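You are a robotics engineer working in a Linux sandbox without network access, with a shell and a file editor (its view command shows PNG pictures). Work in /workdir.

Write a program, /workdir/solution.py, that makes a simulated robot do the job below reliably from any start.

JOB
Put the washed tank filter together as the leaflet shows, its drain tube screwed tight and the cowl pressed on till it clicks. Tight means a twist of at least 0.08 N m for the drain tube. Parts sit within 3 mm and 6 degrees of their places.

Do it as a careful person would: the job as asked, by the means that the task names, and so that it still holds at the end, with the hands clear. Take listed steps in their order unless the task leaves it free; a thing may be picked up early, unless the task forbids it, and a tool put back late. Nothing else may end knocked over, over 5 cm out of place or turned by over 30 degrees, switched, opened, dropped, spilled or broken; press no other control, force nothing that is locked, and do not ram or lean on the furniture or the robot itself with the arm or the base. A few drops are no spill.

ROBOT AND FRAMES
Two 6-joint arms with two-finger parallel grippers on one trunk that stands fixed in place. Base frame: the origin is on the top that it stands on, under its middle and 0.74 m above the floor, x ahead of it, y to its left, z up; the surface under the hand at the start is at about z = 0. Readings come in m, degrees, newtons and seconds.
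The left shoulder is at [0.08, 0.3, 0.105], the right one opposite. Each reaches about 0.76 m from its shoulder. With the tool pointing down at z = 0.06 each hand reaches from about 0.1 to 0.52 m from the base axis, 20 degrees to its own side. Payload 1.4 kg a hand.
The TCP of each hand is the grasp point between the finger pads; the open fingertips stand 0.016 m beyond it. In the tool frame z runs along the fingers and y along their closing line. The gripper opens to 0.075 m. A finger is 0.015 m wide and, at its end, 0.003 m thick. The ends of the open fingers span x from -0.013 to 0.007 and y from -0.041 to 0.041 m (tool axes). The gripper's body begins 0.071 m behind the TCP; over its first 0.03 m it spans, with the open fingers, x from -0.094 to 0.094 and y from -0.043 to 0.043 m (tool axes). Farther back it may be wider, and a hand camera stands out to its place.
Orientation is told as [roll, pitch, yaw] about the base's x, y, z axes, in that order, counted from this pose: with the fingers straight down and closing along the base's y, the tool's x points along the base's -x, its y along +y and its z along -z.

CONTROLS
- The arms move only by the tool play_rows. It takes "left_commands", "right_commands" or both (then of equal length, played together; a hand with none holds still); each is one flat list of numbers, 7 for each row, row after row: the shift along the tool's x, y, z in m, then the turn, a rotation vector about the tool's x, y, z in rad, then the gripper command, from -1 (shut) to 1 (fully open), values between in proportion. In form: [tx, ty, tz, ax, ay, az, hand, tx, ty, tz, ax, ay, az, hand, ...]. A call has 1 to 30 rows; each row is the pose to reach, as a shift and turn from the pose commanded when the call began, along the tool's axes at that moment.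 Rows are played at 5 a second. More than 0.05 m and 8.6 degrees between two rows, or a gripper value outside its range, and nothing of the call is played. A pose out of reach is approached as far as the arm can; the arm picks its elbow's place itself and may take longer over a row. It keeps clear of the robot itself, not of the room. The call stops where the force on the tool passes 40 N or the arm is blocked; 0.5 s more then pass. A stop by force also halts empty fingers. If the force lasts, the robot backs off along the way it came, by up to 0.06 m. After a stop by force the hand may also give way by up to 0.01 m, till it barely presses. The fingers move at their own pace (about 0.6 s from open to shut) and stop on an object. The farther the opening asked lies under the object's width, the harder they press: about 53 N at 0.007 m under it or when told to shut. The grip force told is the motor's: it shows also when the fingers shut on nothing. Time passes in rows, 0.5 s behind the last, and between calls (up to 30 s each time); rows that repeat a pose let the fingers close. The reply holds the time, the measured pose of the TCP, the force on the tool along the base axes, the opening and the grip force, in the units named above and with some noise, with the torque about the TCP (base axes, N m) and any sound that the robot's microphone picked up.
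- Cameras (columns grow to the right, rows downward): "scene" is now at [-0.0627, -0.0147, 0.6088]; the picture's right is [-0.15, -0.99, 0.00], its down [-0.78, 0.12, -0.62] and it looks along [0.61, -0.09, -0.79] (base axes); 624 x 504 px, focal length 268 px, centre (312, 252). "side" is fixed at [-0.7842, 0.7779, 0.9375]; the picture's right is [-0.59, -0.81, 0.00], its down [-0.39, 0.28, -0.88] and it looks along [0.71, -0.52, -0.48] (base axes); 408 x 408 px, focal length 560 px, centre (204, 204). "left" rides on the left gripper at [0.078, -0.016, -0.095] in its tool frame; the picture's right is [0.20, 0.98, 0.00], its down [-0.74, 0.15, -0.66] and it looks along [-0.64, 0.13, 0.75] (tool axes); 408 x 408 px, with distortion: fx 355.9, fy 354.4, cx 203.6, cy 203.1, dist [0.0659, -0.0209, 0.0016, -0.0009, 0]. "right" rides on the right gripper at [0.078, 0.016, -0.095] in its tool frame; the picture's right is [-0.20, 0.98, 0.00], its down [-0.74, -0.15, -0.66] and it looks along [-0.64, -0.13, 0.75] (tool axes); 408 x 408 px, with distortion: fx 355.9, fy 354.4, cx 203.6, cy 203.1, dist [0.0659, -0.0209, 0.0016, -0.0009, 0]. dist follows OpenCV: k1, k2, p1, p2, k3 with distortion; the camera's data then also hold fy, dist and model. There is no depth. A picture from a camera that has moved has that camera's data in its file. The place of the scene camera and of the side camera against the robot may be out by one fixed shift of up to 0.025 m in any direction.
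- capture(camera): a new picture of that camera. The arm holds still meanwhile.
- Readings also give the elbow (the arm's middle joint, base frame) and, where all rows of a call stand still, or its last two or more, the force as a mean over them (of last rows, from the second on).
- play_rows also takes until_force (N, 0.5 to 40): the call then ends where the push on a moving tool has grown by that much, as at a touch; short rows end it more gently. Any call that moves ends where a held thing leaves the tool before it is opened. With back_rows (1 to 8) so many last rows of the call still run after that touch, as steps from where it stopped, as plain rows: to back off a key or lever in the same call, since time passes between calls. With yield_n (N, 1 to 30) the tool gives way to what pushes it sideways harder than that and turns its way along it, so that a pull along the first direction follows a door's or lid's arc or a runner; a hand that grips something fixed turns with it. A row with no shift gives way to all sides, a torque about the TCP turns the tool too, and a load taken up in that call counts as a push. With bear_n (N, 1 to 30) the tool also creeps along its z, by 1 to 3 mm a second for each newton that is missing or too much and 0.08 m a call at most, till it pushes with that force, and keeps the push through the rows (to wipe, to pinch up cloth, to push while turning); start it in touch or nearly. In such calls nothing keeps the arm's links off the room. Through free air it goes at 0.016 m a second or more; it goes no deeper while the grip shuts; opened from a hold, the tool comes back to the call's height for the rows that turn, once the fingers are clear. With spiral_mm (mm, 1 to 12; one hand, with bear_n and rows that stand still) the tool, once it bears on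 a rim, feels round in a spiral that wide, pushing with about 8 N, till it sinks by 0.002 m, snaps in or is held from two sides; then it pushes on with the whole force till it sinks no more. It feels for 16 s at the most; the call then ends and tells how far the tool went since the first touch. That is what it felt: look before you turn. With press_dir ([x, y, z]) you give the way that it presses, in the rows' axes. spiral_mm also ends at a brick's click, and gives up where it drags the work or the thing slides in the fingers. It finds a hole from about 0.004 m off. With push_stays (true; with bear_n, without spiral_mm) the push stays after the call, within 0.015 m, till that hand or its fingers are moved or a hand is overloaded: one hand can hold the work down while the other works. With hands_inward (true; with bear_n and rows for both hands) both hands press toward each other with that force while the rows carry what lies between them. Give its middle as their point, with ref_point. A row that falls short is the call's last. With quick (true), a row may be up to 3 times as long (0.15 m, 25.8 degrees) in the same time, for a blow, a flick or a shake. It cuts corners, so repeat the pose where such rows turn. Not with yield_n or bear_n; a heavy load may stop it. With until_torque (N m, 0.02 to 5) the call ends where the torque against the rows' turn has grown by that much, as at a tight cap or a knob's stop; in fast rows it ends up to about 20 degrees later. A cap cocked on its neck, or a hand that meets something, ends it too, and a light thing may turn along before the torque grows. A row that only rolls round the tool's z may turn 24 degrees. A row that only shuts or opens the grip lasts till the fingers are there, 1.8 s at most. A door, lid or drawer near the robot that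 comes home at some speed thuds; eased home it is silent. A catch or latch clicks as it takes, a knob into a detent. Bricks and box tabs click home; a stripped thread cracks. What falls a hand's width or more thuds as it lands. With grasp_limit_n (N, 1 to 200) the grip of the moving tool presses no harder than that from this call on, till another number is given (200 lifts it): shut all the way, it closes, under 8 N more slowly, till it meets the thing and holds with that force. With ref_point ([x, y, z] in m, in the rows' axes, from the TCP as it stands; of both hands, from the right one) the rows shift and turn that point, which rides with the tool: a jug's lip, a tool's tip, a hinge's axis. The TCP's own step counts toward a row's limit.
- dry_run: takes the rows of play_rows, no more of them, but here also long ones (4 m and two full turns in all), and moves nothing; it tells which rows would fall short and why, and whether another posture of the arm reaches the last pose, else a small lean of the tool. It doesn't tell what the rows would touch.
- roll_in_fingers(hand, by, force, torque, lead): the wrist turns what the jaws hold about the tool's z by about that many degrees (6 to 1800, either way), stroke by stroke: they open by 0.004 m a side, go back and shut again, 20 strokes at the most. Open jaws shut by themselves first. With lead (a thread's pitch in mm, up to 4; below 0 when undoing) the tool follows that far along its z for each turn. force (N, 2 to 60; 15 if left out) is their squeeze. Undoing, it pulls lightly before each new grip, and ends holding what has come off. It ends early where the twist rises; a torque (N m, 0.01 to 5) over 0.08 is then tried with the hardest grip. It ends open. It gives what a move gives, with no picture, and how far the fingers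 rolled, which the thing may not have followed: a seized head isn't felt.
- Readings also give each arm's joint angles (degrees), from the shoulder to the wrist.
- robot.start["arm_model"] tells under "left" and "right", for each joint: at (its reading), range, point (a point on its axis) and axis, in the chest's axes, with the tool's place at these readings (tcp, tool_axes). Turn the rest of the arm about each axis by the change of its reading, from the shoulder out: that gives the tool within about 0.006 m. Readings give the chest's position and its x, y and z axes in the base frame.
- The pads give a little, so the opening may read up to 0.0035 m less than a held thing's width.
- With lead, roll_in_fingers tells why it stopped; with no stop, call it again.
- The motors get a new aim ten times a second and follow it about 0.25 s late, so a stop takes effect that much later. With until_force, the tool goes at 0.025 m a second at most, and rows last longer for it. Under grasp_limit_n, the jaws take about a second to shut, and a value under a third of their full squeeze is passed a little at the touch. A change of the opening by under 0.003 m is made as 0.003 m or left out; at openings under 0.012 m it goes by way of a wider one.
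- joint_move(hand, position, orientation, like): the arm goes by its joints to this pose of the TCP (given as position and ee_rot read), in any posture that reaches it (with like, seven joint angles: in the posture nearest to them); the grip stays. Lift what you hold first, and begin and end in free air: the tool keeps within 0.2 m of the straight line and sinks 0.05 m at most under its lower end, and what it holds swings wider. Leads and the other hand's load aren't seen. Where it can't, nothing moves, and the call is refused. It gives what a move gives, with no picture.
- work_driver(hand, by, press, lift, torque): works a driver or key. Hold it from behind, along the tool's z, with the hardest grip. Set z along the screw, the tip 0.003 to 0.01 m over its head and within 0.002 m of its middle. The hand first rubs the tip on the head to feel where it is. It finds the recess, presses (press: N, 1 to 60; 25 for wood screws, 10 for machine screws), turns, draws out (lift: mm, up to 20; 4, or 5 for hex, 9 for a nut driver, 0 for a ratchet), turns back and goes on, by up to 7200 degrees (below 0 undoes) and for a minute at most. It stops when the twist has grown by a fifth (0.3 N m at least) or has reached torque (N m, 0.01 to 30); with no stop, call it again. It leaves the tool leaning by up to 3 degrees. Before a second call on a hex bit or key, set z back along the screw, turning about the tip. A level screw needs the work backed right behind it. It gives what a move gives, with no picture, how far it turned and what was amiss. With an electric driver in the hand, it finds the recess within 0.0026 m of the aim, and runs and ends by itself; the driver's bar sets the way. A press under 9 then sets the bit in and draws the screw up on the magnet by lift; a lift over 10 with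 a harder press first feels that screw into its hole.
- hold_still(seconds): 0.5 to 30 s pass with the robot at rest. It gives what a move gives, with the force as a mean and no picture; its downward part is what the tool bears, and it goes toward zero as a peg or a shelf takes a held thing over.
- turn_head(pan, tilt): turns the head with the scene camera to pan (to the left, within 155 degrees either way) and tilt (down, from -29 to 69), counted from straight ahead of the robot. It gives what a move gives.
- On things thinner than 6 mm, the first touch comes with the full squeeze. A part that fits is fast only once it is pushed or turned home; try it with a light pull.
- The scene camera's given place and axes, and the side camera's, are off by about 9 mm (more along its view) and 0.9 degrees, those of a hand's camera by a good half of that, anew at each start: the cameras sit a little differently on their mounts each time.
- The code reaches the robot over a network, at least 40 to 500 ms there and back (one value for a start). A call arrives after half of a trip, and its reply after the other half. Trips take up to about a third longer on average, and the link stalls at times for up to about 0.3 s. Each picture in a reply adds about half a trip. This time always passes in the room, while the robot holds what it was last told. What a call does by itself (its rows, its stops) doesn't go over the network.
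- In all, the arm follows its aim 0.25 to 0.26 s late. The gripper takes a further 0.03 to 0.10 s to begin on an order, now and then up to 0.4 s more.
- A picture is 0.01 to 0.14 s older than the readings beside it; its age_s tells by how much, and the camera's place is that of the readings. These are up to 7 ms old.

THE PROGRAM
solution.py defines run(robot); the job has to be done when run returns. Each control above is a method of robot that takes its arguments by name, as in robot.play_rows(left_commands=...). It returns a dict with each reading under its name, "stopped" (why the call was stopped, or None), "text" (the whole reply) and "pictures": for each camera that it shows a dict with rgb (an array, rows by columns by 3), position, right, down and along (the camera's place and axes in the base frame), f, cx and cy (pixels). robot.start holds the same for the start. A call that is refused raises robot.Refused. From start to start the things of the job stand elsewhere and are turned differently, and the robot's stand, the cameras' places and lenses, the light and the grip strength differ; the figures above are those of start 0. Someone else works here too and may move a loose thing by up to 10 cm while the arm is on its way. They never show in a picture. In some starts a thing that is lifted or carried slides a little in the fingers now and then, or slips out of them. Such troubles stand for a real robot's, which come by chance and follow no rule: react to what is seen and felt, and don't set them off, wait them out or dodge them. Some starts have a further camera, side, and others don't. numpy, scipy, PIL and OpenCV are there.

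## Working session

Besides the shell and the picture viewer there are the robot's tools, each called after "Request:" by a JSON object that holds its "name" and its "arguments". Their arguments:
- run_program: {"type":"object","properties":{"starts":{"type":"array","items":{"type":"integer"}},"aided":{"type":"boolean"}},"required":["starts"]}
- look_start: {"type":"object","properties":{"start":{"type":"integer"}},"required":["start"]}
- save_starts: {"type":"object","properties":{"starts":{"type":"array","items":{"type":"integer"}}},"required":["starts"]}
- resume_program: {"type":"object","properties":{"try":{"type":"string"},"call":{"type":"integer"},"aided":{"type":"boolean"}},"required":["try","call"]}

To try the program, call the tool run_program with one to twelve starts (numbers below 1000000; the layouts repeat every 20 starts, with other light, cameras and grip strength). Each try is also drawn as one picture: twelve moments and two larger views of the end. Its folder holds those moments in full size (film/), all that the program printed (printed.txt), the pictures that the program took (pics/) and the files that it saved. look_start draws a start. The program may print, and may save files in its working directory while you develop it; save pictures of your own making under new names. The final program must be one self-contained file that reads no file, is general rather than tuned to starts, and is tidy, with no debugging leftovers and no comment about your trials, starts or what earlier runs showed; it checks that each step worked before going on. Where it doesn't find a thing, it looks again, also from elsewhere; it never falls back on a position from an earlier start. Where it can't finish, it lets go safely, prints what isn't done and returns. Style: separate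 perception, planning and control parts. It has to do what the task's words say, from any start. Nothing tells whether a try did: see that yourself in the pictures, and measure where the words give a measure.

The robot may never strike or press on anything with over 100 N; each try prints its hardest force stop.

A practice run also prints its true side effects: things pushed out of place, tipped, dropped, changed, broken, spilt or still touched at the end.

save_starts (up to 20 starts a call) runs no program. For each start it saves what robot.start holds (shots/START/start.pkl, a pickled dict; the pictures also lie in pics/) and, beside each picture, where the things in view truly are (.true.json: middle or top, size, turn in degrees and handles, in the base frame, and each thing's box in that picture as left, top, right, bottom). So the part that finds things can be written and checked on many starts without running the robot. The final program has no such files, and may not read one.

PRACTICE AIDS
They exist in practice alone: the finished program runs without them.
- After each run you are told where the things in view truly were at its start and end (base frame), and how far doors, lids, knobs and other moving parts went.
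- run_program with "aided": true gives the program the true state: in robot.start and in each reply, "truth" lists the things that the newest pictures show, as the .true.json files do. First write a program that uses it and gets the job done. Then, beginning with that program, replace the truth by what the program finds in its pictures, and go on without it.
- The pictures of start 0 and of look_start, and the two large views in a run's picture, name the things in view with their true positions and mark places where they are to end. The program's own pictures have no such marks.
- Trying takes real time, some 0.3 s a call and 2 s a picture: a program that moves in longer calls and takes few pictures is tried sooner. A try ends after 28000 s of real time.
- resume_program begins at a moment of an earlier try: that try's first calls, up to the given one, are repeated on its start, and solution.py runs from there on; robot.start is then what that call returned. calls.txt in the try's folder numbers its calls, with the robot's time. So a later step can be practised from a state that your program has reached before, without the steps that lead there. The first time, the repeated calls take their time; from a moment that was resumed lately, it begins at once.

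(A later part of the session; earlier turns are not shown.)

```bash
cd /workdir && cat src/4_planning.py
```

```text
# ======================================================================================
# Planning (all poses and joint angles are true ones, not readings)
# ======================================================================================

def block_skin(blocks, spacing):
    """Points on the faces of blocks."""
    points = []
    for corners in blocks.reshape(-1, 2, 2, 2, 3):
        counts = [int(np.linalg.norm(np.diff(corners, axis=k), axis=-1).max() / spacing) + 2 for k in range(3)]
        shares = [np.linspace([1, 0], [0, 1], count) for count in counts]
        inner = np.zeros(counts, bool)
        inner[1:-1, 1:-1, 1:-1] = True
        points.append(np.einsum("ia,jb,kc,abcx->ijkx", *shares, corners)[~inner])
    return np.concatenate(points)


class Room:
    """How far one arm, with its fingers at some gap, stays from everything else.

    A part that is being handled is no obstacle; with carrying, it rides in the fingers. The arm is meant to come
    near the things named in near ("table" included), so the distances to them count several times. A tube that
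    hasn't been found may be standing in its holder. The other arm is parked unless its posture is given.
    """

    PLENTY = 60 * MM
    TRAVEL_CLEARANCE = 20 * MM

    def __init__(self, world, hand, gap, handled=None, carrying=False, near=(), other_posture=None):
        self.world, self.hand, self.arm, self.near = world, hand, world.arms[hand], near
        fingers, body = gripper_blocks(hand, gap)
        self.points = np.concatenate([block_skin(fingers, 14 * MM), block_skin(body, 22 * MM)])
        self.extremes = np.concatenate([body.reshape(-1, 3), self.points[::11]])
        if carrying:
            self.points = np.concatenate([self.points, apply(world.local(handled), PARTS[handled].skin)])
        self.things = {name: world.frame(name) for name in world.carriers if name != handled}
        if world.knows("board") and not world.knows("tube"):
            self.things["tube"] = world.frame("board") @ pose(HOLDER.at + UP * BOARD.top)
        other = other_hand(hand)
        if other_posture is None:
            other_posture = world.solve(other, parking_pose(world, other))[0]
        middles, radii = arm_balls(world.arms[other], other_posture)
        blocks = apply(world.arms[other].forward(other_posture), np.concatenate(gripper_blocks(other, world.gaps[other])))
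        post = np.concatenate([np.linspace(low, high, 4, endpoint=False) for low, high in zip(HEAD_POST, HEAD_POST[1:])])
        self.balls = np.concatenate([middles, blocks.mean(1), post])
        self.radii = np.r_[radii, np.linalg.norm(np.ptp(blocks, axis=1), axis=1) / 2, 0.06, np.full(len(post) - 1, 0.035)]
        self.back, self.side = np.max([[0.25, 0.42], *map(self._far_corner, {handled, *SLABS} & {*world.carried(None)})], 0)

    def _far_corner(self, name):
        """The leaflet stands behind the work and other work lies beside it, so the room is taken to end there."""
        frame = self.world.frame(name)
        if name in PARTS:
            return np.abs(apply(frame, PARTS[name].skin)[:, :2]).max(0) + [10 * MM, 50 * MM]
        return np.abs(frame[:2, 3]) + 0.12

    def _weight(self, name):
        return 4 if name in self.near else 1

    def clearance(self, joints):
        """The least distance at each posture."""
        flat = joints.reshape(-1, 6)
        batches = np.array_split(flat, len(flat) // 300 + 1)
        return np.concatenate([self._distances(batch).min(1) for batch in batches]).reshape(joints.shape[:-1])

    def _distances(self, joints):
        """For rows of joint angles, the distance to each obstacle."""
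        own, own_radii = arm_balls(self.arm, joints)
        points = np.concatenate([apply(self.arm.forward(joints), self.points), own[:, 4:]], 1)
        radii = np.r_[np.zeros(len(self.points)), own_radii[4:]]
        x, y, z = np.moveaxis(points, -1, 0)
        behind = 0.94 * (self.back + 0.35 * z - x) + 30 * MM
        beside = np.maximum(self.side - np.abs(y), z - 0.1)
        distances = [(np.minimum(behind, beside) - radii).min(1), (z - radii).min(1) * self._weight("table")]
        for name, frame in self.things.items():
            reach = (0.15 if name in ("board", "tube") else 0.1) + self.PLENTY
            close = (x - frame[0, 3]) ** 2 + (y - frame[1, 3]) ** 2 + (z - frame[2, 3]) ** 2 < (reach + radii) ** 2
            local, free = apply(inverse(frame), points[close]), np.full(x.shape, self.PLENTY)
            for shape in THINGS[name].shapes:
                weight = max(self._weight(name), self._weight("table") if isinstance(shape, Slab) else 1)
                free[close] = np.minimum(free[close], (shape.distance(local) - radii[close.nonzero()[1]]) * weight)
            distances.append(free.min(1))
        coarse = np.r_[0:len(self.points):7, len(self.points):points.shape[1]]
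        robot = np.linalg.norm(points[:, coarse, None] - self.balls, axis=-1) - self.radii - radii[coarse, None]
        return np.minimum(np.column_stack([*distances, robot.min((1, 2)), self.own_clearance(joints)]), self.PLENTY)

    def own_clearance(self, joints):
        """How far the gripper stays from its own shoulder and upper arm at rows of joint angles."""
        middles, radii = arm_balls(self.arm, joints)
        points = apply(self.arm.forward(joints), self.extremes)
        return (np.linalg.norm(points[:, :, None] - middles[:, None, :6], axis=-1) - radii[:6]).min((1, 2)) + 5 * MM

    def route(self, start, goal):
        """Postures to pass through, on straight lines between joint angles, ending with the goal.

        Near a cramped end the way may be as cramped, but it never cuts into what that end is clear of.
        """
        rng = np.random.default_rng(0)
        ends = self._distances(np.array([start, goal]))
        ends = np.minimum(ends, np.maximum(ends.min(1, keepdims=True), 5 * MM))
        options = [[goal]]
        for count, scatter in ((1, 0.15), (1, 0.3), (2, 0.2), (2, 0.4)):
            for _ in range(60):
                shares = np.sort(rng.random(count))[:, None]
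                vias = start + shares * (goal - start) + rng.normal([0, -0.6, -0.3, 0, 0, 0], 1, (count, 6)) * scatter
                if self.arm.margin(vias).min() > 7 * DEG:
                    options.append([*vias, goal])
        paths = [self._sampled([start, *option]) for option in options]
        spots = [self.arm.forward(path)[:, :3, 3] for path in paths]
        runs = [np.r_[0, np.cumsum(np.linalg.norm(np.diff(spot, axis=0), axis=1))] for spot in spots]
        order = np.argsort([run[-1] + 0.002 * len(run) + 0.03 * len(option) for run, option in zip(runs, options)])
        for wanted in (self.TRAVEL_CLEARANCE, self.TRAVEL_CLEARANCE / 2):
            for i in order:
                growth = 0.1 * runs[i][:, None]
                need = np.minimum(wanted, np.minimum(ends[0] + growth, ends[1] + growth[-1] - growth) - MM)
                if all((self._distances(paths[i][k::3]) >= need[k::3]).all() for k in (1, 0, 2) if k < len(need)):
                    return options[i]
        raise StepFailed("there is no clear way for the arm")

    @staticmethod
    def _sampled(postures):
        legs = [np.linspace(a, b, int(np.abs(b - a).max() / (2 * DEG)) + 2) for a, b in zip(postures, postures[1:])]
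        return np.concatenate(legs)

    def appraise(self, frames, least=1.5 * MM, enough=14 * MM, push=0):
        """For rows of tool poses (options, stations): a cost for each option, infinite if it can't be done.

        At the first station the arm should be able to bear down with the push.
        """
        joints, margin = self.world.solve(self.hand, frames)
        margin, cost = margin.min(-1), np.full(len(frames), np.inf)
        fit = (margin > 4 * DEG) & (np.abs(np.diff(joints, axis=1)).max((1, 2), initial=0) < 60 * DEG)
        if fit.any():
            free = self.clearance(joints[fit]).min(-1)
            wrist = (joints[fit, 0, 4] / (45 * DEG)) ** 2 + (joints[fit, 0, 5] / (90 * DEG)) ** 2
            cramped = 8 * ramp(free, enough, 0) ** 2 + 2 * ramp(margin[fit], 14 * DEG, 4 * DEG) ** 2
            if push:
                aims = self.arm.loaded(joints[fit, 0], push)
                cramped += np.maximum(0, -self.own_clearance(aims) / (2 * MM)) + np.maximum(0, 4 - self.arm.margin(aims) / DEG)
            cost[fit] = np.where(free > least, wrist + cramped, np.inf)
        return cost


# Where the fingertips take a part (mm over its foot), its width there, the grip (N), the tool's angles to the part's
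# axis with the best first (below 0 with the tool rolled half round), and how far (mm) beside the axis the hold is.
Hold = namedtuple("Hold", "height width force tilts aside", defaults=[0])
ACROSS = (60, 70, 50, 80, 90, 100, 110, -90, -70, -110)
FROM_THE_FOOT = (135, 145, 125, 160, 175, -160, -140)
HOLDS = {
    "upright": {
        "seal": [Hold(4.5, 13, 14, (15, 5, 25, 35, 45), side) for side in (22.3, -22.3)],
        "mesh": [Hold(32, 58, 20, (12, 2, 22, 32, 45, 60)), Hold(48, 58, 20, (12, 22, 32, 45, 60))],
        "basket": [Hold(43.5, 58, 20, (12, 2, 22, 32, 45, 55))],
        "tube": [Hold(101, 30, 35, (22, 12, 32, 45, 60))],
        "cowl": [Hold(6, 34, 35, (15, 5, 25, 35, 45))],
    },
    "lying": {
        "seal": [Hold(5, 58, 10, ACROSS)],
        "mesh": [Hold(45, 58, 20, ACROSS), Hold(25, 58, 20, ACROSS)],
        "basket": [Hold(46, 58, 20, ACROSS), Hold(25, 49, 20, ACROSS)],
        "tube": [Hold(110, 30, 35, ACROSS), *(Hold(height, 20, 35, (90, 75, 105, -90)) for height in (78, 55, 30))],
        "cowl": [Hold(10, 34, 35, ACROSS)],
    },
    "inverted": {
        "seal": [Hold(5, 58, 10, FROM_THE_FOOT)],
        "mesh": [Hold(30, 58, 20, FROM_THE_FOOT)],
        "basket": [Hold(25, 49, 20, FROM_THE_FOOT)],
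        "tube": [Hold(30, 20, 35, FROM_THE_FOOT)],
        "cowl": [Hold(10, 34, 35, FROM_THE_FOOT)],
    },
}
# The pushes (N) that are tried in turn until a part is down on its seat; the parts are in the leaflet's order.
PUSHES = {"seal": (3,), "mesh": (6, 10), "basket": (6, 10), "tube": (4, 8), "cowl": (20, 30, 38)}
# These two are measured from the foot of the sump; on the seal, the force is a push.
KNURL = Hold(124, 30, 15, (12, 22, 32))
SEAL_TOP = Hold(20, 40, 35, (0, 6, 12))

Grasp = namedtuple("Grasp", "cost hand tool width force")
NO_GRASP = Grasp(np.inf, None, None, 0, 0)
# Where a part is let go, the openings that its foot enters on the way down, from the top, and the cost of going on.
Seat = namedtuple("Seat", "frame mouths onward", defaults=[0])

SPIN_STEP = 8 * DEG
SPINS = spun(np.arange(45) * SPIN_STEP)
APPROACH = 55 * MM
LIFT = 35 * MM
HOVER = 22 * MM


def backed(frames, distance):
    return frames @ pose([0, 0, -distance])


def opening_for(width):
    return min(FULL_GAP, width + 17 * MM)


def holding_pose(hold, tilt, beyond=0.0):
    """The tool in the part's frame, with the fingertips some way beyond the part's axis."""
    return backed(pose([0, hold.aside * MM, hold.height * MM], about(1, -tilt * DEG) @ FINGERS_DOWN), FINGERTIP - beyond)


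def reach_cost(world, hand, frame):
    return 4 * np.linalg.norm(world.arms[hand].base[:2] - frame[:2, 3])


def level(world, name, height):
    """The upright frame on a thing's axis, some mm over its foot."""
    return pose(apply(world.frame(name), UP * height * MM))


def seat_of(world, name):
    rest, *mouths = {"seal": [("sump", 26.5), ("sump", 28)],
                     "mesh": [("sump", 20.5), ("sump", 28)],
                     "basket": [("mesh", 29), ("mesh", 70)],
                     "tube": [("sump", 20.5), ("basket", 51), ("basket", 3), ("sump", 28)],
                     "cowl": [("tube", 127), ("tube", 138)]}[name]
    return Seat(level(world, *rest), [level(world, *mouth) for mouth in mouths])


def placing_costs(world, hand, name, in_hand, opening, seat):
    """For each spin of the part about its axis: the cost of lowering it onto a seat and leaving it there."""
    depth = seat.mouths[0][2, 3] - seat.frame[2, 3] if seat.mouths else 0
    tools = seat.frame @ SPINS @ inverse(in_hand)
    stations = np.stack([*(raised(tools, height) for height in (2 * MM, depth / 2 + MM, depth + HOVER)), backed(tools, APPROACH)], 1)
    room = Room(world, hand, opening, name, near=world.stack() if seat.mouths else ["table"])
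    return room.appraise(stations, enough=20 * MM, push=PUSHES[name][-1] if seat.mouths else 0)


def plan_grasp(world, name, frame, seats, failed=()):
    """The best hand and hold to pick a part at a frame and bring it to one of the seats, and that seat.

    Grasps like those that failed before cost more.
    """
    stance, options = stance_of(frame), [(NO_GRASP, None)]
    for hand in HANDS if seats else ():
        for rank, hold in enumerate(HOLDS[stance][name]):
            opening = opening_for(hold.width * MM)
            room = Room(world, hand, opening, name, near=["table", *(world.stack() if world.carriers[name] else [])])
            for place, tilt in enumerate(hold.tilts):
                tool = holding_pose(hold, tilt, 0 if stance == "upright" else 7 * MM)
                at = frame @ SPINS @ tool
                picking = room.appraise(np.stack([at, backed(at, APPROACH / 2), backed(at, APPROACH), raised(at, LIFT)], 1))
                for other, tried in failed:
                    picking += 3 * (other == hand) * (np.linalg.norm(difference(at, tried)[:, 3:], axis=1) < 25 * DEG)
                for seat in seats if np.isfinite(picking.min()) else ():
                    cost = picking.min() + placing_costs(world, hand, name, inverse(tool), opening, seat).min()
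                    cost += 0.35 * place + 1.5 * rank + reach_cost(world, hand, seat.frame) + seat.onward
                    grasp = Grasp(cost, hand, SPINS[picking.argmin()] @ tool, hold.width * MM, hold.force)
                    options.append((grasp, seat))
    return min(options, key=lambda option: option[0].cost)


def free_spots(world, name, count):
    """Level spots with room around them for a part, the nearest to it and to the middle of the table first."""
    spots, radius = table_grid(world, TABLE_MIDDLE, 0.3, 20 * MM), max(PARTS[name].height / 2, PARTS[name].radius) + 10 * MM
    spots = spots[(spots[:, 0] > 0.1 + radius) & (spots[:, 0] < world.frame("board")[0, 3] + 0.08)]
    rims = world.support(spots[:, None] + radius * SPINS[::3, :3, 0])
    spots = (spots + np.outer(rims[:, 0], UP))[np.ptp(rims, axis=1) == 0]
    room = np.min([shape.distance(apply(inverse(world.frame(other)), spots + 15 * MM * UP)) - radius
                   for other in world.carriers if other != name
                   for shape in THINGS[other].shapes if not isinstance(shape, Slab)], 0)
    cost = np.linalg.norm(spots - world.frame(name)[:3, 3], axis=1) + np.linalg.norm(spots - [0.28, -0.03, 0], axis=1)
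    cost, chosen = cost + 0.5 * ramp(room, 70 * MM, 0) ** 2 + 10 * (room < 10 * MM), []
    for _ in range(count):
        chosen.append(spots[cost.argmin()])
        cost = cost + 5 * (np.linalg.norm(spots - chosen[-1], axis=1) < radius + 30 * MM)
    return chosen


def resting_seats(name, spot):
    """The ways to leave a part on a spot; the tube doesn't stand safely and the seal doesn't stay on its edge."""
    upright = [] if name == "tube" else [pose(spot)]
    lying = [] if name == "seal" else pose(spot, about(2, np.arange(8) * 45 * DEG)) @ resting_bodies(name, "lying")
    return [Seat(frame, []) for frame in (*upright, *lying)]


def plan_next_move(world, name, failed):
    """A grasp and a seat for a part: its own seat, or else a rest from which that is easier to get to.

    An upturned part may have to be moved into the open as it is, and be let go a little over the table to get it on its side.
    """
    frame, home = world.frame(name), seat_of(world, name)
    move = plan_grasp(world, name, frame, [home], failed)
    for rank, spot in enumerate(free_spots(world, name, 8)):
        if move[0].cost < (np.inf if stance_of(frame) == "upright" else 12 + 2 * rank):
            break
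        rests = [rest._replace(onward=min(plan_grasp(world, name, rest.frame, [home])[0].cost, 40) + 2)
                 for rest in resting_seats(name, spot)]
        if stance_of(frame) == "inverted":
            rests += [Seat(raised(rest.frame, 15 * MM), [], rest.onward + 5) for rest in rests]
            rests += [Seat(pose(spot) @ resting_bodies(name, "inverted")[0], [], 80)]
        move = min(move, plan_grasp(world, name, frame, rests, failed), key=lambda option: option[0].cost)
    if not np.isfinite(move[0].cost):
        raise StepFailed(f"no hand can take the {name} where it is and bring it to its place")
    return move


def plan_rest(world, name, opening):
    """A tool pose at which a held part can be let go out of the way, on the table or else as little over it as can be."""
    for height in np.arange(0, 50, 12) * MM:
        seats = [seat for spot in free_spots(world, name, 8) for seat in resting_seats(name, spot + height * UP)]
        costs = np.array([placing_costs(world, world.holder(name), name, world.local(name), opening, seat)
                          + 3 * (stance_of(seat.frame) == "lying") for seat in seats])
        if np.isfinite(costs.min()):
            seat, spin = np.unravel_index(costs.argmin(), costs.shape)
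            return seats[seat].frame @ SPINS[spin] @ inverse(world.local(name))
    raise StepFailed(f"there is no place to put the {name} down")


def plan_tamping(world, across):
    """A hand, and its pose over the sump's middle with both fingertips on the seal, across an earlier pose if given."""
    options = []
    for hand in HANDS:
        room = Room(world, hand, SEAL_TOP.width * MM, "seal", near=["sump"])
        for place, tilt in enumerate(SEAL_TOP.tilts):
            tools = SPINS @ holding_pose(SEAL_TOP, tilt)
            at = level(world, "sump", 0) @ tools
            cost = room.appraise(np.stack([raised(at, 14 * MM), raised(at, APPROACH)], 1), push=1.3 * SEAL_TOP.force)
            cost += place + reach_cost(world, hand, at[0])
            cost += 0 if across is None else 3 * (tools[:, :3, 1] @ across[:3, 1]) ** 2
            options.append((cost.min(), hand, tools[cost.argmin()]))
    cost, hand, tool = min(options, key=lambda option: option[0])
    if not np.isfinite(cost):
        raise StepFailed("no hand can press on the seal")
    return hand, tool


def plan_strokes(world):
    """A hand for screwing the tube in, its pose over the sump's middle halfway through a stroke, and the stroke's angle."""
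    options, axis = [], level(world, "sump", 0)
    for hand in HANDS:
        room = Room(world, hand, opening_for(KNURL.width * MM), "tube", near=world.stack())
        for place, tilt in enumerate(KNURL.tilts):
            tools = SPINS @ holding_pose(KNURL, tilt, 4 * MM)
            costs = room.appraise(np.stack([axis @ tools, raised(axis @ tools, -3 * MM)], 1))
            approach = room.appraise(backed(axis @ tools, APPROACH)[:, None])
            for half in (7, 5, 3):
                cost = np.mean([approach, *(np.roll(costs, step) for step in range(-half, half + 1))], 0)
                cost += 0.35 * place + 10 / half + reach_cost(world, hand, axis)
                options.append((cost.min(), hand, tools[cost.argmin()], 2 * half * SPIN_STEP))
    cost, *strokes = min(options, key=lambda option: option[0])
    if not np.isfinite(cost):
        raise StepFailed("no hand can turn the tube")
    return strokes


def plan_view(world, hand, spot, distance, bearing=0.0, other_postures=(None,)):
    """A tool pose from which the hand's camera has a spot above its fingers, seen from about this bearing, or None."""
    arm, mount = world.arms[hand], CAMERA_MOUNTS[hand]
    ahead = np.arctan2(*(spot - arm.base)[1::-1])
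    choices = np.meshgrid(np.arange(-90, 91, 15) * DEG, np.arange(-20, 41, 10) * DEG, [0.8, 1, 1.2, 1.5])
    swings, tilts, ranges = (choice.ravel() for choice in choices)
    rotations = about(2, ahead + swings) @ about(1, -tilts) @ FINGERS_DOWN
    sight = apply(mount, np.outer(ranges * distance, unit(np.array([0, -0.22, 1]))))
    tools = pose(spot - np.einsum("nij,nj->ni", rotations, sight), rotations)
    rooms = [Room(world, hand, world.gaps[hand], other_posture=posture) for posture in other_postures]
    cost = sum(room.appraise(tools[:, None], least=15 * MM, enough=Room.PLENTY) for room in rooms)
    cost += 3 * (swings - bearing) ** 2 + 4 * (tilts + 0.1) ** 2 + 8 * (ranges - 1) ** 2
    return tools[cost.argmin()] if np.isfinite(cost.min()) else None


def parking_pose(world, hand):
    """Drawn back on the arm's own side, clear of the work and of the scene camera's view."""
    base = world.arms[hand].base
    heading = about(2, np.sign(base[1]) * 12 * DEG)
    return pose(base * [1, 1, 0] + heading @ [0.2, 0, 0.19], heading @ about(1, -25 * DEG) @ FINGERS_DOWN)
```

```bash
cd /workdir && cat src/5_control.py
```

```text
# ======================================================================================
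# Control
# ======================================================================================

class Arm:
    """Moves one soft arm so that its tool truly gets where it should."""

    TRAVEL_ROW, LONGEST_ROW = (28 * MM, 7 * DEG), (46 * MM, 8.2 * DEG)
    FRICTION, SCATTER, LOST = 0.25 * DEG, 0.14 * DEG, 3 * DEG

    def __init__(self, robot, world, hand):
        self.robot, self.world, self.hand = robot, world, hand
        self.kinematics = world.arms[hand]
        self.grip, self.pinch, self.heard_click, self.reply = 1.0, None, False, robot.start
        self._lose_aim()

    @property
    def tool(self):
        return self.world.tool(self.hand)

    @property
    def gap(self):
        return self.world.gaps[self.hand]

    @property
    def fingertips(self):
        return apply(self.tool, [0, 0, FINGERTIP])

    @property
    def twist(self):
        """The torque with which something resists a clockwise turn of the tool about the vertical."""
        return self.reply[self.hand + "_wrist_torque"][2]

    def _lose_aim(self):
        """The aim is the reading at which the arm would rest without friction or contact."""
        self.aim, self.aim_doubt = self.world.joints[self.hand].copy(), (2 * self.FRICTION) ** 2

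    def _learn_aim(self, moved):
        self.aim_doubt += (0.04 * DEG) ** 2 + (0.005 * moved) ** 2
        gain = self.aim_doubt / (self.aim_doubt + self.SCATTER ** 2)
        self.aim = self.aim + gain * (self.world.joints[self.hand] - self.aim)
        self.aim_doubt *= 1 - gain

    def _pace(self, path):
        """How far the tool shifts and turns between rows of joint angles."""
        frames = self.kinematics.forward(path)
        return np.linalg.norm(difference(frames[1:], frames[:-1]).reshape(-1, 2, 3), axis=-1)

    def _play(self, aims, **options):
        """Plays aims, in as many rows and calls as that takes. True if they ran to their end."""
        path = np.array([self.aim, *aims])
        counts = (self._pace(path) / self.LONGEST_ROW).max(1).astype(int) + 1
        aims = np.concatenate([np.linspace(a, b, count + 1)[1:] for a, b, count in zip(path, path[1:], counts)])
        return all(self._call(aims[i:i + 30], **options) for i in range(0, len(aims), 30))

    def _call(self, aims, **options):
        steps = inverse(self.kinematics.forward(self.aim)) @ self.kinematics.forward(aims)
        rows = np.c_[difference(steps, np.eye(4)), np.full(len(aims), self.grip)]
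        self.reply = self.robot.play_rows(**{self.hand + "_commands": rows.ravel().tolist()}, **options)
        self.world.read(self.reply)
        self.heard_click |= any(sound in (self.reply.get("heard") or "") for sound in ("snap", "click"))
        stopped, short = self.reply["stopped"] or "", re.search(r"out of reach.*?row (\d+)", self.reply["text"])
        if stopped:
            self._lose_aim()
        elif short:
            self.aim, self.aim_doubt = np.array([self.aim, *aims][int(short[1]) - 1]), self.LOST ** 2
        else:
            self.aim = np.array(aims[-1])
        if self.pinch is not None and ("left the tool" in stopped or self.gap < self.pinch - 6 * MM):
            self.pinch = None
            raise StepFailed("the part slipped out of the fingers")
        return not (stopped or short)

    def _aims(self, postures):
        """The readings at which the arm truly has these postures."""
        def error(readings):
            return self.world.joint_error(self.hand, readings)

        return np.array([posture - error(posture - error(posture)) for posture in postures])

    def _follow(self, postures, free=True, push=0.0, **options):
        """Passes through true postures. Each joint is led by its friction, and twice that just before the end.

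        A free move must not be stopped; one in contact tells whether it ran to its end.
        """
        start, aims = self.world.joints[self.hand], self._aims(postures)
        leads = np.clip(np.diff([start, *aims], axis=0) * len(aims) / (0.08 * DEG), -1, 1) * self.FRICTION
        rows = np.array([*(aims + leads)[:-1], aims[-1] + 2 * leads[-1], aims[-1]])
        arrived = self._play(self.kinematics.loaded(rows, push), **options)
        if free:
            self._learn_aim(np.linalg.norm(aims[-1] - start))
        if free and not arrived:
            raise StepFailed(f"the {self.hand} arm was {self.reply['stopped'] or 'at the end of its reach'}")
        return arrived

    def _posture(self, goal):
        joints, margin = self.world.solve(self.hand, goal)
        if np.min(margin) < -3 * DEG:
            raise StepFailed("a pose is out of the arm's reach")
        return joints

    def travel(self, goal):
        """Goes to a pose by a clear way."""
        world, load = self.world, self.world.carried(self.hand)
        room = Room(world, self.hand, self.gap, *load, carrying=bool(load),
                    other_posture=world.true_joints(other_hand(self.hand)))
        for posture in room.route(world.true_joints(self.hand), self._posture(goal)):
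            start = world.true_joints(self.hand)
            count = int(20 * (self._pace(np.linspace(start, posture, 21)) / self.TRAVEL_ROW).max()) + 2
            shares = np.r_[np.arange(count - 1) + 0.6, count - 1] / (count - 1)
            self._follow(start + np.outer(shares, posture - start))

    def move(self, goal, step=8 * MM, free=True):
        """Goes straight to a pose."""
        change = difference(goal, self.tool)
        count = int(max(np.linalg.norm(change[:3]) / step, np.linalg.norm(change[3:]) / (4 * DEG))) + 1
        self._follow(self._posture(between(self.tool, goal, np.arange(1, count + 1) / count)), free)

    def move_within_reach(self, goal):
        """Goes straight towards a pose, as far as the joints allow."""
        way = between(self.tool, goal, np.linspace(0, 1, 9))
        margins = self.world.solve(self.hand, way)[1]
        self.move(way[np.cumprod(margins >= min(margins[0], 2 * DEG)).sum() - 1])

    def settle(self, goal, point=(0, 0, FINGERTIP), across=0.45 * MM, along=1.2 * MM):
        """Nudges the tool against its joints' friction until a point that rides with it is in place."""
        misses = []
        for leeway in np.linspace(1, 2, 8):
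            misses.append(apply(goal, point) - apply(self.tool, point))
            swing = np.linalg.norm(difference(goal, self.tool)[3:])
            if np.hypot(*misses[-1][:2]) < leeway * across and abs(misses[-1][2]) < leeway * along and swing < 1.2 * DEG:
                return
            if len(misses) > 3 and np.linalg.norm(np.mean(misses[-3:], 0)) > 3.5 * MM:
                self.aim_doubt = self.LOST ** 2
                raise StepFailed(f"something holds the {self.hand} hand back")
            self.move(goal)

    def press(self, goal, force):
        """Bears down on a pose with about this force, then takes the load off."""
        loaded = self.kinematics.loaded(self._aims([self._posture(goal)]), force)[0]
        self._play([*np.linspace(self.aim, loaded, int(force / 3) + 4)[1:], loaded, loaded, loaded])
        self._play(np.linspace(self.aim, self.world.joints[self.hand], 4)[1:])
        self.world.shake(self.hand)

    def swing(self, axis, tool, end, push=None, **options):
        """Takes a tool pose, given in a frame, round that frame's z axis from where it is to an angle.

        With a push the tool is in contact; then the result tells whether the turn ran to its end.
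        """
        start = difference(inverse(axis) @ self.tool, tool)[5]
        angles = np.linspace(start, end, int(abs(end - start) / (7 * DEG)) + 2)[1:]
        postures = self._posture(axis @ spun(angles) @ tool)
        return self._follow(postures, push is None, push or 0.0, **options)

    def open(self, gap):
        self.pinch, self.grip = None, 2 * min(gap, FULL_GAP) / FULL_GAP - 1
        self._play([self.aim] * 2)

    def grasp(self, width, force):
        """Shuts the fingers and checks that they meet something of this width."""
        self.pinch, self.grip = None, -1.0
        self._play([self.aim] * 3, grasp_limit_n=force)
        if abs(self.gap + 1 * MM - width) > 4 * MM:
            raise StepFailed(f"the fingers shut to {self.gap / MM:.0f} mm on a part of {width / MM:.0f} mm")
        self.pinch = self.gap


class Scout:
    """Aims the cameras to keep the world's estimate true, and finds what has gone astray."""

    NEARBY = 0.13
    SURVEY = [np.array([x, y, 0]) for x in (0.2, 0.42) for y in (-0.4, -0.2, 0, 0.2, 0.4)]

    def __init__(self, robot, world, arms):
        self.robot, self.world, self.arms, self.eyes = robot, world, arms, Eyes(world)
        self.oriented, self.picture, self.first_overview = set(), None, None
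        self.close_qualities = {}

    def is_parked(self, hand):
        return np.linalg.norm(difference(parking_pose(self.world, hand), self.arms[hand].tool)[:3]) < 40 * MM

    def park(self, *hands):
        for hand in hands:
            if not self.is_parked(hand):
                self.arms[hand].travel(parking_pose(self.world, hand))

    def use(self, hand):
        """Clears the other arm away. The first time, the hand gets its bearings from a safe height."""
        self.park(other_hand(hand))
        if hand not in self.oriented:
            self.oriented.add(hand)
            for name in filter(self.world.knows, ("sump", "board") if hand == "left" else ("board", "sump")):
                self.view(self.world.middle(name), 0.27, hands=[hand])
        return self.arms[hand]

    def attend(self, hand, spot, goal):
        """Aims the idle hand's camera at a spot too, out of the way of a hand that is going to a pose there."""
        world, idle = self.world, other_hand(hand)
        tool = plan_view(world, idle, spot, 0.28, other_postures=[world.true_joints(hand), world.solve(hand, goal)[0]])
        if tool is not None:
            with contextlib.suppress(StepFailed):
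                self.arms[idle].travel(tool)
            self.look(hand)

    def look(self, camera):
        """Gives the things' qualities in a new picture. A hand that attends the one with this camera looks first."""
        if camera in HANDS and not self.is_parked(other_hand(camera)):
            self._read(other_hand(camera))
        return self._read(camera)

    def _read(self, camera):
        """Follows all things in a new picture. One that has left its place is sought nearby."""
        world = self.world
        self.picture = self.eyes.open(camera, self.robot.capture(camera=camera)["pictures"][camera])
        qualities = self.eyes.follow(self.picture)
        for name in world.carried(None):
            if name in qualities and max(qualities.get(member, 0) for member in (name, *world.carried(name))) <= Eyes.GOOD:
                stance, least = stance_of(world.frame(name)), max(Eyes.GOOD, qualities[name] + 0.2)
                found = self.eyes.find(self.picture, name, [stance], world.middle(name), self.NEARBY, least)
                qualities[name] = max(qualities[name], found)
        top = world.topmost()
        if camera in HANDS and qualities.get(top, 1) < Eyes.FAIR:
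            least = max(Eyes.FAIR, qualities[top] + 0.15)
            found = self.eyes.find(self.picture, top, ["stacked"], world.middle(top), 10 * MM, least)
            qualities[top] = max(qualities[top], found)
        self.close_qualities.update(qualities if camera in HANDS else {})
        return qualities

    def watch(self, camera, *groups, least=Eyes.GONE):
        """Looks, and fails if a group of things that belong together has moved or doesn't show where it should."""
        frames = [self.world.frame(names[0]) for names in groups]
        qualities = self.look(camera)
        for names, before in zip(groups, frames):
            rated = {name: qualities[name] for name in names if name in qualities} or {names[0]: Eyes.GOOD}
            shift, swing = np.linalg.norm(difference(unspun(self.world.frame(names[0]), before), before).reshape(2, 3), axis=1)
            moved = not self.world.holder(names[0]) and (shift > 15 * MM or swing > 15 * DEG)
            if moved or max(rated.values()) <= least or min(rated.values()) < Eyes.NO_TRACE:
                raise StepFailed(f"the {names[0] if moved else min(rated, key=rated.get)} is not where it was")
        return qualities

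    def view(self, spot, distance, bearing=0.0, hands=HANDS):
        """Looks at a spot with the nearest empty hand that can get there, or else from the head."""
        for hand in sorted(hands, key=lambda hand: reach_cost(self.world, hand, pose(spot))):
            tool = None if self.world.carried(hand) else plan_view(self.world, hand, spot, distance, bearing)
            if tool is not None:
                arm = self.use(hand)
                with contextlib.suppress(StepFailed):
                    arm.travel(tool)
                    return self.look(hand)
        return self.overview()

    def overview(self):
        self.park(*HANDS)
        return self.look("scene")

    def take_stock(self):
        """Finds the things as they are laid out."""
        world = self.world
        for hand in HANDS:
            self.eyes.calibrate(hand, self.robot.start["pictures"][hand])
        self.robot.turn_head(pan=3, tilt=56)
        self.overview()
        self.first_overview = self.picture
        for name in THINGS:
            searches = [(["upright"], TABLE_MIDDLE, 0.4)]
            if name == "tube" and world.knows("board"):
                searches = [(["upright"], apply(world.frame("board"), HOLDER.at), 10 * MM, Eyes.GONE),
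                            (["lying"], world.middle("board"), self.NEARBY, Eyes.FAIR)]
            elif name in PARTS and world.knows("board"):
                searches = [(["upright"], world.middle("board"), self.NEARBY)]
            any(self.eyes.find(self.picture, name, *search) for search in searches)

    def locate(self, name):
        """Makes sure of a thing: where it is thought to be, else from the head, else with the hands' cameras."""
        world, mistaken = self.world, []
        last = world.middle(name) if world.knows(name) else world.last_seen.get(name, TABLE_MIDDLE)
        survey = [last * [1, 1, 0], *sorted(self.SURVEY, key=lambda spot: np.linalg.norm(spot - last))]
        searches = [(TABLE_MIDDLE, max(TABLE_SPAN), self.first_overview)] * 3 + [(last, self.NEARBY, None)]
        searches += [(spot, 0.2, None) for spot in survey]
        found = world.knows(name)
        while not (found and self._inspect(name)):
            if not searches:
                raise ThingLost(f"the {name} can't be found")
            from_head = len(searches) > len(survey)
            spot, span, since = searches.pop(0)
            if name in PARTS:
                world.forget(name)
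            self.overview() if from_head else self.view(spot, 0.32)
            found = self.eyes.find(self.picture, name, stances_for(name), spot, span, since=since, ruled_out=mistaken * from_head)
            mistaken += [world.middle(name)] if found else []
        if name in PARTS and np.linalg.norm((world.frame(name) - world.frame("sump"))[:2, 3]) < 15 * MM:
            world.hand_over(name, "sump")

    def _inspect(self, name):
        """Whether close looks from two sides agree on a thing's place."""
        world, distance = self.world, 0.2 if name in PARTS else 0.3
        quality = self.view(world.middle(name), distance).get(name, 0)
        if self.picture.camera not in HANDS:
            return False
        found = self.eyes.find(self.picture, name, stances_for(name), world.middle(name), 40 * MM, least=Eyes.FAIR)
        if not found and quality < Eyes.CLEAR:
            return False
        middle = world.middle(name)
        quality = self.view(middle, distance, 50 * DEG).get(name, 0)
        return quality > Eyes.GOOD and np.linalg.norm(world.middle(name) - middle) < 15 * MM
```

```bash
cd /workdir && cat src/6_job.py
```

```text
# ======================================================================================
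# The job
# ======================================================================================

class Job:
    """Fits the parts in the leaflet's order; after a setback it finds out how things stand and goes on."""

    # Where (mm from the middle) a part is offered to an opening, in turn, until it goes in.
    OFFERS = ((0, 0, 0), (0, 0, 0), (1.4, 0, 0), (-1.4, 0, 0), (0, 1.4, 0), (0, -1.4, 0))
    TIGHT_TWIST, STOP_TWIST = 0.14, 0.15
    THREAD_ANGLE, SCREWED_HEIGHT = 1080 * DEG, 17.5 * MM
    LONGEST_SLIDE = 22 * MM
    MOST_SETBACKS = 14

    def __init__(self, robot):
        self.troubles = (StepFailed, robot.Refused)
        self.world = World(robot.start)
        self.arms = {hand: Arm(robot, self.world, hand) for hand in HANDS}
        self.scout = Scout(robot, self.world, self.arms)
        self.to_do, self.tried_grasps = list(PUSHES), []
        self.setbacks_in_hand = 0

    def run(self):
        for setbacks in range(self.MOST_SETBACKS):
            try:
                self.recover() if setbacks else self.scout.take_stock()
                for name in ("board", "sump", *self.to_do):
                    if not self.world.knows(name):
                        self.scout.locate(name)
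                while self.to_do:
                    self.fit(self.to_do[0])
                    self.to_do.pop(0)
                break
            except self.troubles as trouble:
                print(f"Setback: {trouble}")
            except ThingLost as trouble:
                print(f"Giving up: {trouble}")
                break
        self.leave()
        print(f"Not done: the {', the '.join(self.to_do)}." if self.to_do else "The tank filter is together.")

    def fit(self, name):
        self.tried_grasps = [grasp for grasp in self.tried_grasps if grasp[0] == name]
        for _ in range(4):
            if not self.is_seated(name):
                self.bring(name)
        if not self.is_seated(name):
            raise StepFailed(f"the {name} doesn't get to its place")
        if name == "seal":
            self.tamp_seal()
        elif name == "tube":
            self.screw_tube()

    def misfit(self, name):
        """A part's frame in that of its seat."""
        return inverse(seat_of(self.world, name).frame) @ self.world.frame(name)

    def is_down(self, name, height=4 * MM):
        miss = self.misfit(name)
        in_place = np.hypot(*miss[:2, 3]) < (4 if name == "seal" else 7) * MM and miss[2, 3] < height and lean_of(miss) < 6 * DEG
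        return in_place and (name != "cowl" or any(arm.heard_click for arm in self.arms.values()))

    def is_seated(self, name):
        return self.world.carriers[name] == "sump" and self.is_down(name)

    # ---- moving a part ----

    def bring(self, name):
        """Takes a part to its seat, or to a rest where it can be grasped better, or back if it hangs by its end."""
        world = self.world
        if not world.holder(name):
            self.scout.look("scene")
            grasp, seat = plan_next_move(world, name, [grasp[1:] for grasp in self.tried_grasps])
            origin = self.pick(name, grasp)
            slid = abs(inverse(world.local(name))[2, 3] - grasp.tool[2, 3]) > self.LONGEST_SLIDE
            self.put(name, origin if slid else None if seat.mouths else seat)
        elif self.setbacks_in_hand < 2:
            self.put(name)
        else:
            self.put_aside()
            self.scout.locate(name)

    def pick(self, name, grasp):
        """Grasps and lifts a part. Gives the rest that it came from."""
        world, scout = self.world, self.scout
        planned = world.frame(name)
        arm = scout.use(grasp.hand)

        def hold():
            return unspun(world.frame(name), planned) @ grasp.tool

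        self.tried_grasps.append((name, grasp.hand, hold()))
        arm.open(opening_for(grasp.width))
        arm.travel(backed(hold(), APPROACH))
        scout.watch(arm.hand, [name], least=Eyes.GOOD)
        arm.move(backed(hold(), 14 * MM))
        scout.watch(arm.hand, [name])
        arm.move(hold(), step=4 * MM)
        arm.settle(hold(), across=0.8 * MM)
        scout.watch(arm.hand, [name])
        arm.grasp(grasp.width, grasp.force)
        world.hand_over(name, arm.hand)
        pinched = apply(world.local(name), UP * apply(grasp.tool, [0, 0, FINGERTIP])[2])
        centring = inverse(grasp.tool)[1, 3] - pinched[1]
        world.displace(name, centring * arm.tool[:3, 1])
        world.loosen(name, 1 + abs(centring) / (3 * MM), 1 + abs(centring) / (2 * MM))
        self.setbacks_in_hand = 0
        for each in self.arms.values():
            each.heard_click = False
        scout.look(arm.hand)
        origin = Seat(world.frame(name), [])
        self.lift(name)
        self.check_hold(name)
        return origin

    def lift(self, name):
        """Raises a held part straight up, till it is out of the stack if it is in it."""
        arm, foot = self.arms[self.world.holder(name)], self.world.frame(name)[:3, 3]
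        below = seat_of(self.world, name).mouths[0][:3, 3] - foot
        arm.move_within_reach(raised(arm.tool, max(LIFT, below[2] + HOVER if np.hypot(*below[:2]) < 20 * MM else 0)))

    def check_hold(self, name, *others):
        """Looks how a held part lies in the fingers now, and at other groups of things. Gives their qualities."""
        self.world.jolt(name, 1, 2)
        return self.scout.watch(self.world.holder(name), [name], *others)

    def put(self, name, rest=None):
        """Lowers a held part onto its seat, or onto a rest, and leaves it there."""
        world, scout = self.world, self.scout
        arm = scout.use(world.holder(name))
        opening = opening_for(arm.gap)

        def seat():
            return rest or seat_of(world, name)

        def tool_for(frame):
            return frame @ SPINS[costs.argmin()] @ inverse(world.local(name))

        costs = placing_costs(world, arm.hand, name, world.local(name), opening, seat())
        if not np.isfinite(costs.min()):
            raise StepFailed(f"the {name} can't be put in as it is held")
        arm.travel(tool_for(raised([*seat().mouths, seat().frame][0], HOVER)))
        scout.watch("scene", world.stack())
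        in_view = self.check_hold(name, world.stack())
        if not rest and in_view.keys().isdisjoint(world.stack()):
            scout.attend(arm.hand, world.middle(world.topmost() or "sump"), tool_for(seat().frame))
        for index in range(len(seat().mouths))[-2:]:
            self.enter(name, index, tool_for)
        arm.move(tool_for(seat().frame), step=5 * MM, free=False)
        for force in (2,) if rest else PUSHES[name]:
            arm.press(tool_for(seat().frame), force)
            world.displace(name, UP * max(0, seat().frame[2, 3] - world.frame(name)[2, 3] - 2 * MM))
            world.jolt(name, 1, 2)
            scout.look(arm.hand)
            if self.is_down(name, 2 * MM):
                break
        if not rest and not self.is_down(name):
            raise StepFailed(f"the {name} doesn't go home")
        world.hand_over(name, None if rest else "sump")
        arm.open(opening)
        world.loosen(name, [1, 1, 2], [1.5, 1.5, 0])
        arm.move_within_reach(backed(arm.tool, APPROACH))
        scout.watch(arm.hand, [name])

    def enter(self, name, index, tool_for):
        """Lines a held part's foot up with one of the openings over its seat, and feels it in."""
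        world = self.world
        arm = self.arms[world.holder(name)]

        def mouth():
            return seat_of(world, name).mouths[index]

        depth = min(9 * MM, mouth()[2, 3] - seat_of(world, name).frame[2, 3])
        for offer in np.array(self.OFFERS) * MM:
            arm.move(tool_for(shifted(mouth(), offer + 5 * MM * UP)), step=5 * MM)
            for _ in range(2):
                self.scout.watch(arm.hand, [name], world.stack())
                arm.settle(tool_for(shifted(mouth(), offer + 2.5 * MM * UP)), world.local(name)[:3, 3])
            arm.move(tool_for(shifted(mouth(), offer - depth * UP)), step=3 * MM, free=False)
            self.check_hold(name)
            if world.frame(name)[2, 3] - mouth()[2, 3] < min(5.5 * MM, depth / 2 + 3 * MM) - depth:
                return
        raise StepFailed(f"the {name} doesn't go into its opening")

    # ---- making a part fast ----

    def tamp_seal(self):
        """Presses the seal down its groove with both fingertips, crosswise, till it lies low both ways.

        A seal that is caught on the rim gives way all at once, so the full push is kept until it is nearly down.
        """
        world, scout, tool, low = self.world, self.scout, None, 0

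        def over(height):
            return level(world, "sump", height) @ tool

        for light_push in (6, 6, 10, 10, 14, 14):
            hand, tool = plan_tamping(world, tool)
            arm = scout.use(hand)
            arm.open(SEAL_TOP.width * MM)
            arm.travel(over(40))
            scout.watch(hand, world.stack())
            arm.move(over(20))
            scout.watch(hand, world.stack())
            arm.settle(over(19))
            world.forget("seal")
            arm.move(over(4), step=4 * MM, free=False)
            for force in (light_push, 18, SEAL_TOP.force):
                arm.press(over(0), force)
                height = arm.fingertips[2] - world.frame("sump")[2, 3]
                if height > (30 if force == light_push else 27) * MM:
                    break
            arm.move(over(40))
            if height < 16 * MM:
                raise StepFailed("the seal is not in its groove")
            low = low + 1 if height < 25 * MM else 0
            if low == 2:
                return
        raise StepFailed("the seal doesn't go down")

    def screw_tube(self):
        """Turns the tube by its knurl, stroke by stroke, till it is down and bears the twist."""
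        world, scout = self.world, self.scout
        hand, tool, angle = plan_strokes(world)
        arm, force, turned = scout.use(hand), KNURL.force, 0.0

        def ready():
            return level(world, "sump", 0) @ tool

        def is_low():
            return world.local("tube")[2, 3] < self.SCREWED_HEIGHT

        arm.open(FULL_GAP)
        arm.travel(backed(ready(), APPROACH))
        scout.watch(hand, world.stack())
        arm.move(backed(ready(), 14 * MM))
        scout.watch(hand, world.stack())
        arm.move(ready())
        for _ in range(int(2.5 * self.THREAD_ANGLE / angle)):
            push = 2 if is_low() or turned < self.THREAD_ANGLE * 0.7 else 6
            stopped = not self.stroke(arm, tool, angle / 2, -angle / 2, force, push, until_torque=self.STOP_TWIST)[0]
            turned += 0 if stopped else angle
            if is_low() and (stopped or turned > 1.2 * self.THREAD_ANGLE):
                if self.nip(arm, tool, force) > self.TIGHT_TWIST:
                    arm.move_within_reach(backed(arm.tool, APPROACH))
                    return
                force = min(force + 3, 2 * KNURL.force)
            elif stopped:
                self.stroke(arm, tool, -angle / 2, angle / 2, force, 2)
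        raise StepFailed("the tube doesn't get tight")

    def stroke(self, arm, tool, start, end, force, push, **options):
        """Turns the tube from one angle to another and lets go under load. Gives whether it got there, and the twist."""
        axis = level(self.world, "sump", 0)
        arm.swing(axis, tool, start)
        arm.settle(axis @ spun(start) @ tool, across=0.8 * MM)
        arm.grasp(KNURL.width * MM, force)
        arrived, twist = arm.swing(axis, tool, end, push, **options), arm.twist
        arm.open(opening_for(KNURL.width * MM))
        self.world.loosen("tube", [0.3, 0.3, 1.5], [0.5, 0.5, 0])
        self.scout.watch(arm.hand, self.world.stack())
        return arrived, twist

    def nip(self, arm, tool, force):
        """A short turn in which the fingers slip on a tight tube. Gives its twist beyond that of the same turn in the air."""
        for angle in (15 * DEG, -15 * DEG):
            arm.swing(level(self.world, "sump", 0), tool, angle)
        idle = arm.twist
        return self.stroke(arm, tool, 15 * DEG, -15 * DEG, force, 2)[1] - idle

    # ---- setbacks and the end ----

    def withdraw(self):
        """Gets the hands clear of what they are in or on. A part that has slipped out counts as lost."""
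        for hand, arm in self.arms.items():
            for name in self.world.carried(hand) if arm.pinch is None else ():
                self.world.forget(name)
            if self.scout.is_parked(hand):
                continue
            if self.world.carried(hand):
                self.lift(*self.world.carried(hand))
            else:
                arm.open(opening_for(arm.gap) if arm.grip < -0.99 and arm.gap > 3 * MM else arm.gap)
                with contextlib.suppress(StepFailed):
                    arm.move_within_reach(backed(arm.tool, APPROACH))

    def recover(self):
        """Finds out how things stand; what has been knocked off the stack is to be done again."""
        world, scout = self.world, self.scout
        self.setbacks_in_hand += 1
        self.withdraw()
        qualities = scout.overview()
        for arm in self.arms.values():
            if arm.gap < 3 * MM:
                arm.open(FULL_GAP)
        for name in ("board", "sump"):
            if not world.knows(name) or qualities.get(name, 1) <= Eyes.GOOD:
                scout.locate(name)
        fitted = [name for name in PUSHES if name not in self.to_do and world.knows(name)]
        qualities = scout.view(world.middle(fitted[-1]), 0.25) if fitted else {}
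        for name in fitted:
            if qualities.get(name, 1) < Eyes.GONE:
                scout.locate(name)
                if not self.is_seated(name):
                    self.to_do = list(PUSHES)[list(PUSHES).index(name):]
                    break
        if not world.holder(self.to_do[0]):
            astray = [name for name in self.to_do[1:] if scout.close_qualities.get(name, 1) < Eyes.NO_TRACE]
            for name in (*astray, self.to_do[0]):
                scout.locate(name)

    def put_aside(self):
        """Sets what is held down by feel, for the way it lies in the fingers may not be known well."""
        for hand, arm in self.arms.items():
            for name in self.world.carried(hand):
                tool = plan_rest(self.world, name, opening_for(arm.gap))
                self.scout.use(hand).travel(raised(tool, HOVER))
                arm.move(raised(tool, -2 * MM), step=4 * MM, free=False)
                arm.open(opening_for(arm.gap))
                self.world.forget(name)
                arm.move_within_reach(backed(arm.tool, APPROACH))

    def leave(self):
        """Puts down what is still held and takes the hands away, each as far as it can be done."""
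        steps = [self.withdraw, self.put_aside] if self.to_do else []
        for step in (*steps, lambda: self.scout.park(*HANDS)):
            try:
                step()
            except self.troubles as trouble:
                print(f"Setback: {trouble}")


def run(robot):
    Job(robot).run()
```

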